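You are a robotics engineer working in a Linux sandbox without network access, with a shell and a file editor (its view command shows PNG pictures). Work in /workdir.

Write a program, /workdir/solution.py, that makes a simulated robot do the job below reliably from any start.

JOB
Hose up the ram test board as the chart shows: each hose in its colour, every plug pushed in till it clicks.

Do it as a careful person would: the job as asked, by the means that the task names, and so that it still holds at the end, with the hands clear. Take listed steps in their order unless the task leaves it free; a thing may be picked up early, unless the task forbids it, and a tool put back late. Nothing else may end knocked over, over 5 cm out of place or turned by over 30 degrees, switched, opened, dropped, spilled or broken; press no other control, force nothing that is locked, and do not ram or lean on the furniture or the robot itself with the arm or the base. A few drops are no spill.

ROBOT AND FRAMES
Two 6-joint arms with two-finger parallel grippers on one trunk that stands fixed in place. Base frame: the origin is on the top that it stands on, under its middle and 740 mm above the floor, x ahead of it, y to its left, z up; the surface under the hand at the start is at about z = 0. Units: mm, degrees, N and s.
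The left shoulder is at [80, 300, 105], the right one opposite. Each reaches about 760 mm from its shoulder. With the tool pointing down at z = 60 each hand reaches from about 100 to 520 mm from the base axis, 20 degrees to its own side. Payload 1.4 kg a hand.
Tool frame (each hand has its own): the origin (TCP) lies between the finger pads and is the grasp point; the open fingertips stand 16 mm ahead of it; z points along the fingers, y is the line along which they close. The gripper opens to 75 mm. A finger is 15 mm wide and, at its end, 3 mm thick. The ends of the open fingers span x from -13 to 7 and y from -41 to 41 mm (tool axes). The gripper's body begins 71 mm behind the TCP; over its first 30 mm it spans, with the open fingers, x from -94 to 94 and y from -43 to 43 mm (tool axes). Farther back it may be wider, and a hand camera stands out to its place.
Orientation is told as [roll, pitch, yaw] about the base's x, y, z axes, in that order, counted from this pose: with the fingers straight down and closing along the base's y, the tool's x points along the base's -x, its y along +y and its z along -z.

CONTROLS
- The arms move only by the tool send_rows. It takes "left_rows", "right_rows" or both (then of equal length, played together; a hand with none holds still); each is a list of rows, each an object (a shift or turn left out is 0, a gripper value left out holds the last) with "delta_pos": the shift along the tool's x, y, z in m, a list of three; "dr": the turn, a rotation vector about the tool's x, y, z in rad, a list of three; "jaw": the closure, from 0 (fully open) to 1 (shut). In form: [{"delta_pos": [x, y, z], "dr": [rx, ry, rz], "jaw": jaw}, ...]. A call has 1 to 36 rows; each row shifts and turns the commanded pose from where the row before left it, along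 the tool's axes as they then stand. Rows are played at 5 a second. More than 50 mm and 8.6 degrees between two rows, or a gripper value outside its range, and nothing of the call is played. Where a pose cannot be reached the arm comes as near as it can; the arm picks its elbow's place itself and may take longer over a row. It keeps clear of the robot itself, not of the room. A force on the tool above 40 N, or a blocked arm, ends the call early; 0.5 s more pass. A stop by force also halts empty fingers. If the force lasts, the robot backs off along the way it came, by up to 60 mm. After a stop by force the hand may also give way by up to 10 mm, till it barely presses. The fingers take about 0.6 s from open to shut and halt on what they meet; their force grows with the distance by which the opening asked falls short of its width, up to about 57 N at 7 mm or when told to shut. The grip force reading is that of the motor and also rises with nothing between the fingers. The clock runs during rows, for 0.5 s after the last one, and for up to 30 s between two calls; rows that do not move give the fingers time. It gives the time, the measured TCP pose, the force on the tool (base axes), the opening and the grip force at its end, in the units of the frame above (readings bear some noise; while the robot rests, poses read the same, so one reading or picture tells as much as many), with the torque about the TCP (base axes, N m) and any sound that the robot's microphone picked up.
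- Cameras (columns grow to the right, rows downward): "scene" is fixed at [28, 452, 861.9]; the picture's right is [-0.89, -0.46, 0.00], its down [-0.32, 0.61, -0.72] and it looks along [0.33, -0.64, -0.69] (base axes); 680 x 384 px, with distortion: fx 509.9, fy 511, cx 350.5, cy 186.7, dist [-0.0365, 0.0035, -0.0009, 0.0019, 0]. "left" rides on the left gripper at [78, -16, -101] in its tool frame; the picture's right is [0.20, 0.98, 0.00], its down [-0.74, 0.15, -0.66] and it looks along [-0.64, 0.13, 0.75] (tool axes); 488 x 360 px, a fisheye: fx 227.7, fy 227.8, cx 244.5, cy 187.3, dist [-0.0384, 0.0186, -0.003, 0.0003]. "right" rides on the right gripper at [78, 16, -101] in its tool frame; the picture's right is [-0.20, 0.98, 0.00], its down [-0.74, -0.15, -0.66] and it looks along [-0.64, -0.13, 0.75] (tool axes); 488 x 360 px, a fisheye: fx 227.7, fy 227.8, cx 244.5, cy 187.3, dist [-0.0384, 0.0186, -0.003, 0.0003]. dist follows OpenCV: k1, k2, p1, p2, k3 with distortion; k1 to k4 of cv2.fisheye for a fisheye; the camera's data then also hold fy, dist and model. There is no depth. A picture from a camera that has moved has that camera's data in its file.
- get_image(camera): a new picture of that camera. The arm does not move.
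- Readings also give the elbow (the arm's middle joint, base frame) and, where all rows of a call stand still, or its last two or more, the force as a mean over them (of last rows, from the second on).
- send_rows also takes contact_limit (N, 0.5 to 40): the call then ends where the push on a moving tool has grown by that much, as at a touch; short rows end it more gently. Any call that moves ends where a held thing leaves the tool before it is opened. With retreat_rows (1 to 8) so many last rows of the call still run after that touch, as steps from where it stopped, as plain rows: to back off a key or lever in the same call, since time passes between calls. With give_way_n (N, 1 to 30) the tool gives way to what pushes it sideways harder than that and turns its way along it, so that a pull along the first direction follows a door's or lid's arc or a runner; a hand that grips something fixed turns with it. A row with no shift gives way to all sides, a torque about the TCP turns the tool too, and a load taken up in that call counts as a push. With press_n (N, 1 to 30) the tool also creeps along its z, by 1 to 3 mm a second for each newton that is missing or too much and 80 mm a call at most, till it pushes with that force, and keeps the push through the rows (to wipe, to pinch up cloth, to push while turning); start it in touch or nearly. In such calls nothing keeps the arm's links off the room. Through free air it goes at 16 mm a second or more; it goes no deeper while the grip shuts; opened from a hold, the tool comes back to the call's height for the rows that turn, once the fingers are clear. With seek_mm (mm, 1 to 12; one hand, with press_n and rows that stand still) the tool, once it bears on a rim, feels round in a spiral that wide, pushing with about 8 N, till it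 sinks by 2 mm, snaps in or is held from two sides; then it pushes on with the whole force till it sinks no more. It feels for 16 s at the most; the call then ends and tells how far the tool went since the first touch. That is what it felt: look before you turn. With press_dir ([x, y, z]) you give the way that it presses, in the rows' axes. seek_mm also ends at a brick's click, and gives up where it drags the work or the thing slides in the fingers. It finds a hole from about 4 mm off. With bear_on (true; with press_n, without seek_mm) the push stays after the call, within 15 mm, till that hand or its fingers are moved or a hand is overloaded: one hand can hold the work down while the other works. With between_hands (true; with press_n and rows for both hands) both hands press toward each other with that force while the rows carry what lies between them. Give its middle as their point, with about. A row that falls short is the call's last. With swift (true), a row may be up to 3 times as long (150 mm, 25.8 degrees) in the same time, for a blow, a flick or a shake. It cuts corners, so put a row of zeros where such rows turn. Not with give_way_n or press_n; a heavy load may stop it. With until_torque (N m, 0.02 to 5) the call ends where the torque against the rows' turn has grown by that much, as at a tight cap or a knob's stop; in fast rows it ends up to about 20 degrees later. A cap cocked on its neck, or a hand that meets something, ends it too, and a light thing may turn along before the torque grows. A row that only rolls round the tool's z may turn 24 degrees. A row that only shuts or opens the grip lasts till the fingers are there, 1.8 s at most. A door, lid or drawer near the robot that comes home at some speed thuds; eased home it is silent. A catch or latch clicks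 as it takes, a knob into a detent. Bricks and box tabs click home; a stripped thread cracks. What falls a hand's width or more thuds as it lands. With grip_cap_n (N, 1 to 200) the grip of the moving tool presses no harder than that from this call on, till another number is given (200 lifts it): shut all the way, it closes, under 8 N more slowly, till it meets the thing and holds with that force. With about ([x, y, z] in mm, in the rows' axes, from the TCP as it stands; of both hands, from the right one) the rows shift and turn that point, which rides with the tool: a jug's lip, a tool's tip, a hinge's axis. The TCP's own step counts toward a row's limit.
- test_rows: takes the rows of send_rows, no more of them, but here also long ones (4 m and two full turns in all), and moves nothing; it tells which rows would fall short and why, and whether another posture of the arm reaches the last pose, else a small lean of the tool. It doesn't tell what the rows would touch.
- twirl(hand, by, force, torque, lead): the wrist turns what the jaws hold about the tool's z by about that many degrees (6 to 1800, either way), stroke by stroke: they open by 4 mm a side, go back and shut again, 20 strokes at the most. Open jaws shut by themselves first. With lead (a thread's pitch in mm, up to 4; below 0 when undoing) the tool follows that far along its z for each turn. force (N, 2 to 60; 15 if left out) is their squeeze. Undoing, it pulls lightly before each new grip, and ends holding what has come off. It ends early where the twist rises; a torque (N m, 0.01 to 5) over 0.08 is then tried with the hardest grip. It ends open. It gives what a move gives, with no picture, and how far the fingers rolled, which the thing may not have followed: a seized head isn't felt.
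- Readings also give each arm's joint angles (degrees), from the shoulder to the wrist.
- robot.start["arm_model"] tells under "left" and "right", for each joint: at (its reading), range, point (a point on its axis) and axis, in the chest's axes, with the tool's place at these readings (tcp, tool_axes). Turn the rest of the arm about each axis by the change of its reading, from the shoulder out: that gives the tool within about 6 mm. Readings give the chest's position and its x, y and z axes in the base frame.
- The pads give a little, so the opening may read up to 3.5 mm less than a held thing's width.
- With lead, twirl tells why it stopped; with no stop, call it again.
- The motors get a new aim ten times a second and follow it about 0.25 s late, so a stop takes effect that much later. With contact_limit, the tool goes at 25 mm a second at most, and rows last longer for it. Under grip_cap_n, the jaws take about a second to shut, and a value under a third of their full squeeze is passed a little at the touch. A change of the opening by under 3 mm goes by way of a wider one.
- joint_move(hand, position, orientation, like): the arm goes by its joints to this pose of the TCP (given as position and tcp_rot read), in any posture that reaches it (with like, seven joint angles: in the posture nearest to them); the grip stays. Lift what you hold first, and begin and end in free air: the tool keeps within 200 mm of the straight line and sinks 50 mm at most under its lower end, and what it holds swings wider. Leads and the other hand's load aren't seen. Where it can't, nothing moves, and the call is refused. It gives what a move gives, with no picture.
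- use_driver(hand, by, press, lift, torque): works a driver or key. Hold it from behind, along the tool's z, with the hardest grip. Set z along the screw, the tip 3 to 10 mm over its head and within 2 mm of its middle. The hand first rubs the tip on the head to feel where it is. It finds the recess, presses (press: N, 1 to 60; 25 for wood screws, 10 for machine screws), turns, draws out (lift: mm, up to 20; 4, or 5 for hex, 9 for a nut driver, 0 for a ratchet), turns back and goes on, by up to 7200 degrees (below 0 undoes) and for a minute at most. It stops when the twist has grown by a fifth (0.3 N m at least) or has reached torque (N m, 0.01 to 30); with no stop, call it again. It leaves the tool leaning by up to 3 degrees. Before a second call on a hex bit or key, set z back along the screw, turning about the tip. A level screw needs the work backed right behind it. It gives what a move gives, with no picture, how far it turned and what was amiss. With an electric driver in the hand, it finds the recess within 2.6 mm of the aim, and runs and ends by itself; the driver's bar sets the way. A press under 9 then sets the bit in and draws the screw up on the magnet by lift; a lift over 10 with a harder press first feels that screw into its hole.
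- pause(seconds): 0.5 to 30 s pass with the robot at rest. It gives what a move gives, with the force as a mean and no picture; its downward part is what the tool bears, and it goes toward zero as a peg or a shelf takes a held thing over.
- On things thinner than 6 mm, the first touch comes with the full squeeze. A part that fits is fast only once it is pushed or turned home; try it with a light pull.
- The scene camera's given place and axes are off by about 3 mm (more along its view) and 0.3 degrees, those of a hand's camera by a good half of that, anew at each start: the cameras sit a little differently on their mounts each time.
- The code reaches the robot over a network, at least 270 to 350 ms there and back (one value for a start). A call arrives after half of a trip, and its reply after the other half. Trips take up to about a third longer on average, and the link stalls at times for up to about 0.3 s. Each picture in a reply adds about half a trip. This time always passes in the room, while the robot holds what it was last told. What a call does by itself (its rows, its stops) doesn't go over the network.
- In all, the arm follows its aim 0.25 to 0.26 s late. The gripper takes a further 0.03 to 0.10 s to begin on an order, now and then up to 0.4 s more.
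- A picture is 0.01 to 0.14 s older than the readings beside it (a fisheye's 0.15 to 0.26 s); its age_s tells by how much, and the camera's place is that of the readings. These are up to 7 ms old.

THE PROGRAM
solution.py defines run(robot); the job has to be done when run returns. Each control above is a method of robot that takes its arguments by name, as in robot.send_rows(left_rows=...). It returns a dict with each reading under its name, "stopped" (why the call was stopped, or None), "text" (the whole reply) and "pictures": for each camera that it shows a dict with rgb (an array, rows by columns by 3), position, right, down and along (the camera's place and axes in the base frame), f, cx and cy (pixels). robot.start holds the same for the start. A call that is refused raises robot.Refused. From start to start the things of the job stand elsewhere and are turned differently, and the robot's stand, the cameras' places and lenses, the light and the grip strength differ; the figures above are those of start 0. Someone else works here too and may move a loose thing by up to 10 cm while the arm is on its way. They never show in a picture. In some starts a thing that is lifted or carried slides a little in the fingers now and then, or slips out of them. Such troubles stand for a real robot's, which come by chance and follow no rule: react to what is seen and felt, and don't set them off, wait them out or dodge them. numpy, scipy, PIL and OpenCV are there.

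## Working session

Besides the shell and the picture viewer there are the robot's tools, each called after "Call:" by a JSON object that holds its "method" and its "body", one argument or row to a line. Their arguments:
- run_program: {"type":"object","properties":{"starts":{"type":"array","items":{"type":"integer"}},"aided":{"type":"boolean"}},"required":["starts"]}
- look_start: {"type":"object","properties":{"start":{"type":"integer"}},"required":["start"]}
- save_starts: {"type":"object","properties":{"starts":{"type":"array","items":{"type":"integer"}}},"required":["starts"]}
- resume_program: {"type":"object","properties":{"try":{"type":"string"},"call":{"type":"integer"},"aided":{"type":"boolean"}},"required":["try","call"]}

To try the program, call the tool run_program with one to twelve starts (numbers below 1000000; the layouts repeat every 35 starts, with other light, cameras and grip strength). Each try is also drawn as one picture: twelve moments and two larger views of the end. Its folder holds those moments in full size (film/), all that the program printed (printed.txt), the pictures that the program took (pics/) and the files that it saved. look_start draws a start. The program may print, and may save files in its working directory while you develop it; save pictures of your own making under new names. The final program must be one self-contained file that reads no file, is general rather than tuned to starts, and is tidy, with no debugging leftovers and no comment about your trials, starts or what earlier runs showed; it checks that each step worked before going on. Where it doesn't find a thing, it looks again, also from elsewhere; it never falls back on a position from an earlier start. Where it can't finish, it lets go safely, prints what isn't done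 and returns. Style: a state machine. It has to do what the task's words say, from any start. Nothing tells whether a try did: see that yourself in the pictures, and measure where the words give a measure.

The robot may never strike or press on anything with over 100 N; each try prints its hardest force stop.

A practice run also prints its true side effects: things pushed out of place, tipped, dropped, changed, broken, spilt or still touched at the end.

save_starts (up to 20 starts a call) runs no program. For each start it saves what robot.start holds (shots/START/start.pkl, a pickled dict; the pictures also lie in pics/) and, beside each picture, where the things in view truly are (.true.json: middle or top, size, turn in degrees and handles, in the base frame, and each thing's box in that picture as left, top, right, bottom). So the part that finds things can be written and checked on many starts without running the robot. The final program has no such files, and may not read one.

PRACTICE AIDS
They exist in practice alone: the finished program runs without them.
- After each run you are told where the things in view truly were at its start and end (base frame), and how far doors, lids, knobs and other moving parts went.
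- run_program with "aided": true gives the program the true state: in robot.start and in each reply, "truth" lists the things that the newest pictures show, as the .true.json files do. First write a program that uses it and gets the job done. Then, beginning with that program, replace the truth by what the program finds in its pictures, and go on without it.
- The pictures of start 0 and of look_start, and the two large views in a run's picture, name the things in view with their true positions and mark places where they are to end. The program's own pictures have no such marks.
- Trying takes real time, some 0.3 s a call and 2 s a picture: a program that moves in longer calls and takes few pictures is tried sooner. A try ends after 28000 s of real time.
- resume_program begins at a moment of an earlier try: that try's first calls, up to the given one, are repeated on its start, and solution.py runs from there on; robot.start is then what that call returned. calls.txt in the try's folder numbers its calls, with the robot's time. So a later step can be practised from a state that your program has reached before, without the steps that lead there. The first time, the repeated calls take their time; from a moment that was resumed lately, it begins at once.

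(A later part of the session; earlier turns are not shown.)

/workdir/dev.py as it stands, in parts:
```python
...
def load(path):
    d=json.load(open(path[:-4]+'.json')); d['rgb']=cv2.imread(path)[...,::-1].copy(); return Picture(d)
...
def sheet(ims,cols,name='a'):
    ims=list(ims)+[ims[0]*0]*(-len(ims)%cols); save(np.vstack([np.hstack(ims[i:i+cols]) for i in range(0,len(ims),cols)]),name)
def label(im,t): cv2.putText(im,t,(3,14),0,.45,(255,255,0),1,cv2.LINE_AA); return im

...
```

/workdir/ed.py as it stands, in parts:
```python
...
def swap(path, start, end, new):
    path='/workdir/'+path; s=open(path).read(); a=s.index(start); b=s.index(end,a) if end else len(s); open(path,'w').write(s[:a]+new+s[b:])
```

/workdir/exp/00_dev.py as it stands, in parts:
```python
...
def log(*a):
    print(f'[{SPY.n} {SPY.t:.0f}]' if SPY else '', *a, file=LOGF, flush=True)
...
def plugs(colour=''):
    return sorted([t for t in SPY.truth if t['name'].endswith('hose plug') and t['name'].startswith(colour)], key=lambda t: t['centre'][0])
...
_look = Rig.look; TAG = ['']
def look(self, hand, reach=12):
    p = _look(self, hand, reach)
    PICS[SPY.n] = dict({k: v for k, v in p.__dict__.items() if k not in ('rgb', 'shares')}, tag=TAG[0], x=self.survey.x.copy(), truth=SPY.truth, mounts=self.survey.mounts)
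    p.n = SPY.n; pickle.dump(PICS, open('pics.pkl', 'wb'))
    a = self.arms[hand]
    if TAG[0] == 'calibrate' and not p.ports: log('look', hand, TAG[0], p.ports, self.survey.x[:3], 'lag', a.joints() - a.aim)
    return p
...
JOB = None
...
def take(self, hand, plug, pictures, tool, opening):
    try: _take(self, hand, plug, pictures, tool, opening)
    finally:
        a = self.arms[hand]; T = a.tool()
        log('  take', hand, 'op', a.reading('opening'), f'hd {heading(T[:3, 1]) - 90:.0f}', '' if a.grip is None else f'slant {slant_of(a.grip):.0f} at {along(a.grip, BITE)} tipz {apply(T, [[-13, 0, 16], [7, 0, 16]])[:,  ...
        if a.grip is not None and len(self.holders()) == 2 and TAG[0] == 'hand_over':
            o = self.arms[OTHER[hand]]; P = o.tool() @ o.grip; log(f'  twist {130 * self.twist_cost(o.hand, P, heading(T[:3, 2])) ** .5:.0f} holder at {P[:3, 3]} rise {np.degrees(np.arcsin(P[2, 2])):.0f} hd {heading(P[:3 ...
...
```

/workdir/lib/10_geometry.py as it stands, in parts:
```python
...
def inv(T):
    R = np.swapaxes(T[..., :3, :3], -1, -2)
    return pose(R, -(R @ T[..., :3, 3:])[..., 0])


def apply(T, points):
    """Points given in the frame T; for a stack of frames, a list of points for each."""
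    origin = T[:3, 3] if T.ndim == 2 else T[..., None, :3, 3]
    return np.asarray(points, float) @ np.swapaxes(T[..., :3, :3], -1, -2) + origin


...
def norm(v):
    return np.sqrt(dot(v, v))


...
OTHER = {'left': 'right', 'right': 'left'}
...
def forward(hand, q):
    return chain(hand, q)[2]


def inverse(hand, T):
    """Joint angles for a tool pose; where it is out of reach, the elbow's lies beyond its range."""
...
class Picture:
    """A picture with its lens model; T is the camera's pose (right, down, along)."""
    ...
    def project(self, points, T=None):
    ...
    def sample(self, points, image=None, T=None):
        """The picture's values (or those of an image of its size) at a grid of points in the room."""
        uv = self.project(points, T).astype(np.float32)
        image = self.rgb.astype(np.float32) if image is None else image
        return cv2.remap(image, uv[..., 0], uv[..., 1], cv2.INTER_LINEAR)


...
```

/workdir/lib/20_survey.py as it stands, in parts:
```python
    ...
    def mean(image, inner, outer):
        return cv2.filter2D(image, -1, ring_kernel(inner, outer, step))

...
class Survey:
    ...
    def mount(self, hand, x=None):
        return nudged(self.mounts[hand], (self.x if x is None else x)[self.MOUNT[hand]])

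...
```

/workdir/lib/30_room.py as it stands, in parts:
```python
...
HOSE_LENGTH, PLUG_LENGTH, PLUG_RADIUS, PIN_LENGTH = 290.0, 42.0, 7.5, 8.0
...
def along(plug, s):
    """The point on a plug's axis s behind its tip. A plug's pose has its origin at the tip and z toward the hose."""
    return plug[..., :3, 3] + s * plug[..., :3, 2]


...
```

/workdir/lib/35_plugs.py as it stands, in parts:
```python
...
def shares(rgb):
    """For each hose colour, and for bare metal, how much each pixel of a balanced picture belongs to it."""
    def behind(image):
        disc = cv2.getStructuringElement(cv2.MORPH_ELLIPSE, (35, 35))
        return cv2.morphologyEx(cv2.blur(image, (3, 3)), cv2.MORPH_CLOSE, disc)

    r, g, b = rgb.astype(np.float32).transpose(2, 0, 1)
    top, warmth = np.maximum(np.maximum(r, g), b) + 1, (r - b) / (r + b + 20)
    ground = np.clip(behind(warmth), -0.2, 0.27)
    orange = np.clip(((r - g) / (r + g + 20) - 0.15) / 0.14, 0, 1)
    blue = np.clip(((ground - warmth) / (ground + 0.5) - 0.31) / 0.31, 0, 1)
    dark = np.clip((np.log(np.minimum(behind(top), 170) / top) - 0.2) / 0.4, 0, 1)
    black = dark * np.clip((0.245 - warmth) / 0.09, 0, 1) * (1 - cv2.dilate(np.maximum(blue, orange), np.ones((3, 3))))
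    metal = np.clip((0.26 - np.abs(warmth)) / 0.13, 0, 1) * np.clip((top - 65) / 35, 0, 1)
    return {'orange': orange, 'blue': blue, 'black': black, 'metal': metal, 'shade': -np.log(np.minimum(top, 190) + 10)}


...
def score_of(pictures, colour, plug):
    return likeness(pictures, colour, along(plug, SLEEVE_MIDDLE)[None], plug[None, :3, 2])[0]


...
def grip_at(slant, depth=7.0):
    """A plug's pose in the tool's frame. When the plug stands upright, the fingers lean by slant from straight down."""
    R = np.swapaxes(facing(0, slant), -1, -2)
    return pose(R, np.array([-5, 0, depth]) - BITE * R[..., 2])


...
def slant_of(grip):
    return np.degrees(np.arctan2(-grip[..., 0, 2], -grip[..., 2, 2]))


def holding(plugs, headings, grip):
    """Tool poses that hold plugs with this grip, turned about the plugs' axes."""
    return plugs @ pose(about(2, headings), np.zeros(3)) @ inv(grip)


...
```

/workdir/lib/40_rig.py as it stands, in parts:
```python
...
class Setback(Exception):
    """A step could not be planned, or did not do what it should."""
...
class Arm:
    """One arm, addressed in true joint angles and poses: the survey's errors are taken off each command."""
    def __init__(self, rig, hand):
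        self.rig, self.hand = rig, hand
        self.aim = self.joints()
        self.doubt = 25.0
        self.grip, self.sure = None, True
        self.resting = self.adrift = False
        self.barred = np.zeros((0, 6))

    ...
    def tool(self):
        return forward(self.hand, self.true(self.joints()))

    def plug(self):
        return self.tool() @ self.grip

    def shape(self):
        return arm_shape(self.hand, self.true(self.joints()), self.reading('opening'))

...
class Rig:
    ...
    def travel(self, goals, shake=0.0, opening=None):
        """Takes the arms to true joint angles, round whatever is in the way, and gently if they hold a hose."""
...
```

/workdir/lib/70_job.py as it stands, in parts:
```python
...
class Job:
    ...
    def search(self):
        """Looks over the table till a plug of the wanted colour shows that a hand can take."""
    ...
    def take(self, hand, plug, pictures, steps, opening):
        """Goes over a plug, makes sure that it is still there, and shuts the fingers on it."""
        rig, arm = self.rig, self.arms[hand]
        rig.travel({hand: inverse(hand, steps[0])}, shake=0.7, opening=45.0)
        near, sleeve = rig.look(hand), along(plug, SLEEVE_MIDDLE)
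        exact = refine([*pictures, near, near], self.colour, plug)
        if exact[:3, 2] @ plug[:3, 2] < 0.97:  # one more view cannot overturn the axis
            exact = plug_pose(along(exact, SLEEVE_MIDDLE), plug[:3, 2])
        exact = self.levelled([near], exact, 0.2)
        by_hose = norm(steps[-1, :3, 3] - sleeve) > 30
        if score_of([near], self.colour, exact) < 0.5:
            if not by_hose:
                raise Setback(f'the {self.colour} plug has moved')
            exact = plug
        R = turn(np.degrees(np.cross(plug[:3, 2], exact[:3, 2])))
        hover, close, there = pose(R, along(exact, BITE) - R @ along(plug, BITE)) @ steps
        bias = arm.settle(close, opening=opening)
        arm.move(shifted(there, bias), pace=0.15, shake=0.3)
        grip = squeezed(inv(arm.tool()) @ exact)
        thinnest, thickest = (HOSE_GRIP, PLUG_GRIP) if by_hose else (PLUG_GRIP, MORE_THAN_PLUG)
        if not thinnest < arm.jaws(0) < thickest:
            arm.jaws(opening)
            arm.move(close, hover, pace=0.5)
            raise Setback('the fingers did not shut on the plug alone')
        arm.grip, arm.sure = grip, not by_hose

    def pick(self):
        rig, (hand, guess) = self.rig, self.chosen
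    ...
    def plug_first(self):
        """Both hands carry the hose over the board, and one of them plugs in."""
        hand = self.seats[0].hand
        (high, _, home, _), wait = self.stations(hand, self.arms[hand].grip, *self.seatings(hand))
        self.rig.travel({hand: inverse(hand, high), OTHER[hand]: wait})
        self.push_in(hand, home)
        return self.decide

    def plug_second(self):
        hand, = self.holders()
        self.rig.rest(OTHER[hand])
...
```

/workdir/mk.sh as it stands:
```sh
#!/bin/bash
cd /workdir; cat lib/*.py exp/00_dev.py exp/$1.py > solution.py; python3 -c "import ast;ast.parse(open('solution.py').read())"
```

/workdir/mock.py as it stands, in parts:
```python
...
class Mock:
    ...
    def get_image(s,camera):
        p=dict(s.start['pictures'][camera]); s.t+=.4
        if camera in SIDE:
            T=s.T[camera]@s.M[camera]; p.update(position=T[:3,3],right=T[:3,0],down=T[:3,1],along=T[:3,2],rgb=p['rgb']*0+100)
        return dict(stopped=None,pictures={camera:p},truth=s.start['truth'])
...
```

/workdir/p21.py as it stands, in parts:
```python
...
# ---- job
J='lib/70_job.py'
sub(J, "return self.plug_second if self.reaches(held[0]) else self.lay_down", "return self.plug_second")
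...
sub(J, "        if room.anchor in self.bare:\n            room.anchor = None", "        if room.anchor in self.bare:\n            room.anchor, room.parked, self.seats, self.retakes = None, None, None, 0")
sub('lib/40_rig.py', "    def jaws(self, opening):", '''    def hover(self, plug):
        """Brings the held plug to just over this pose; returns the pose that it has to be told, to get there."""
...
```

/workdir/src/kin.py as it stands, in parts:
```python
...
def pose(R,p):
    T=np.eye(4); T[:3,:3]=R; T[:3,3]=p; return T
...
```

View /workdir/view/a.png

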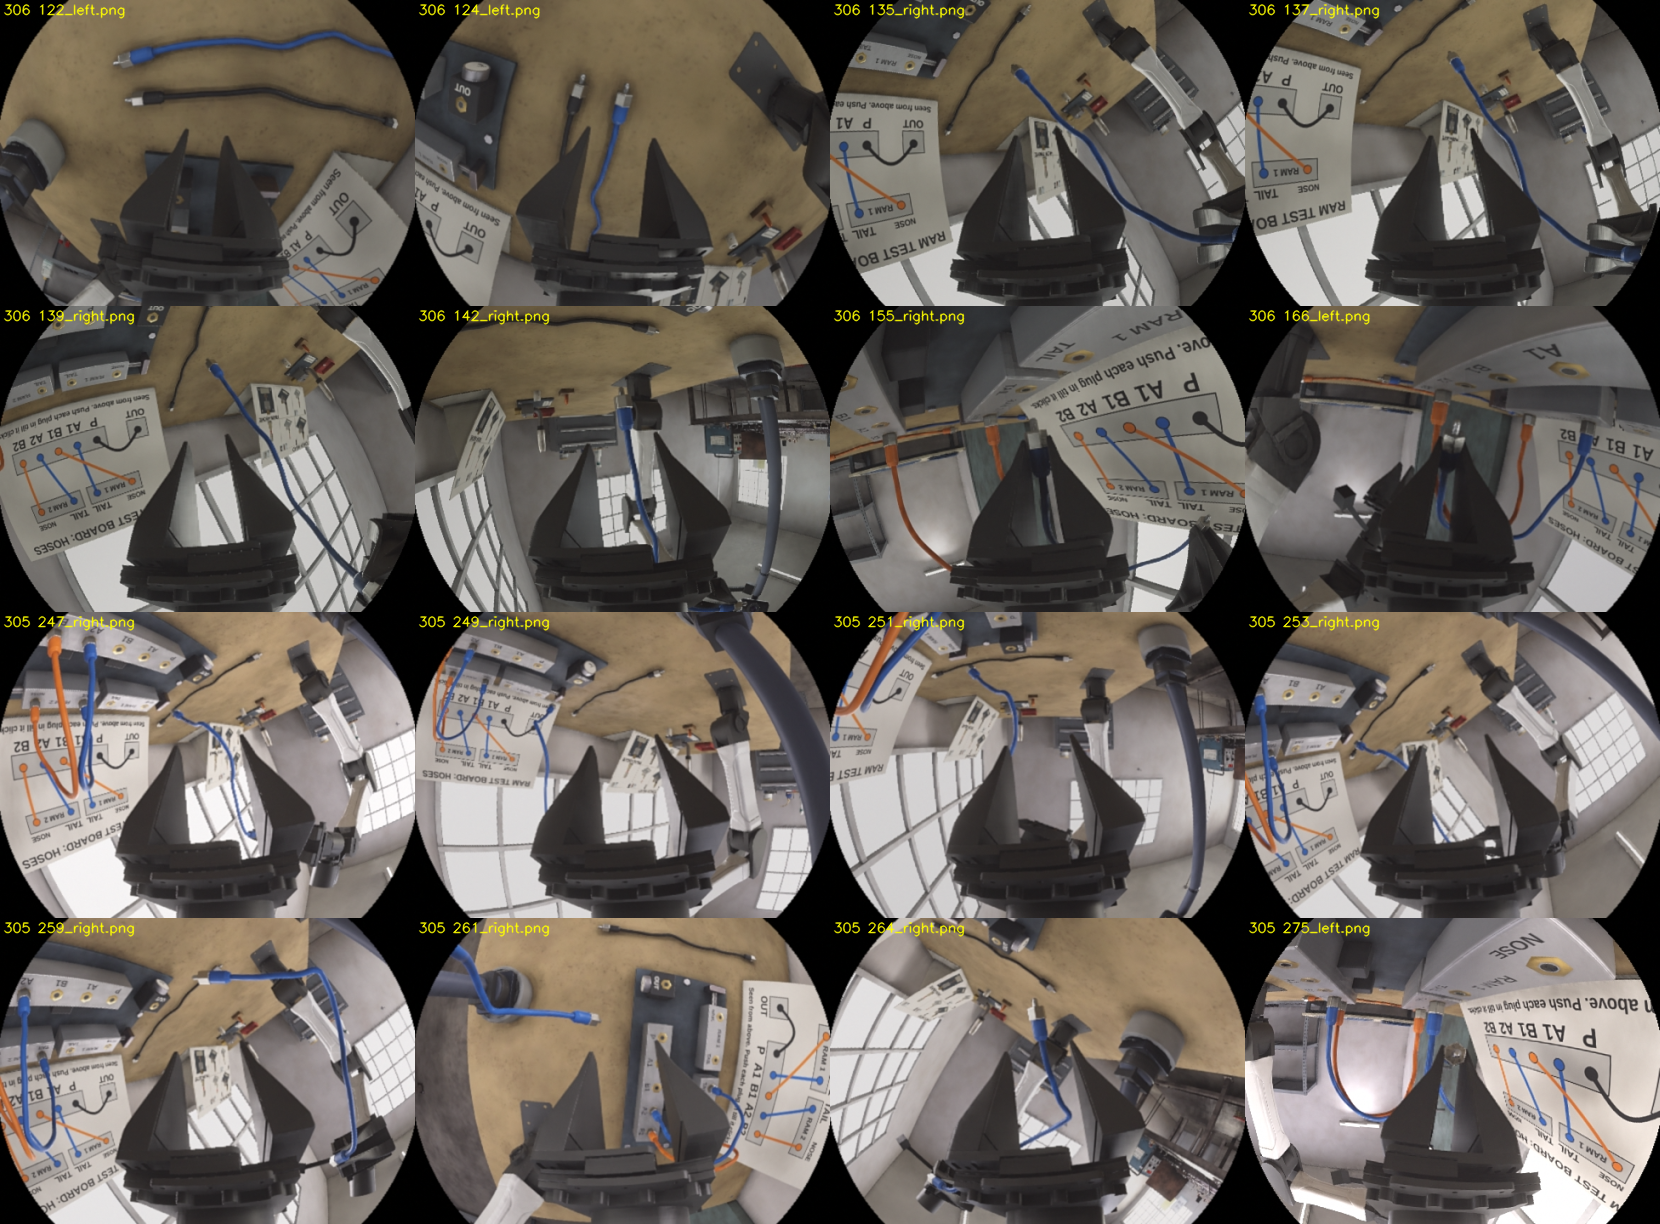

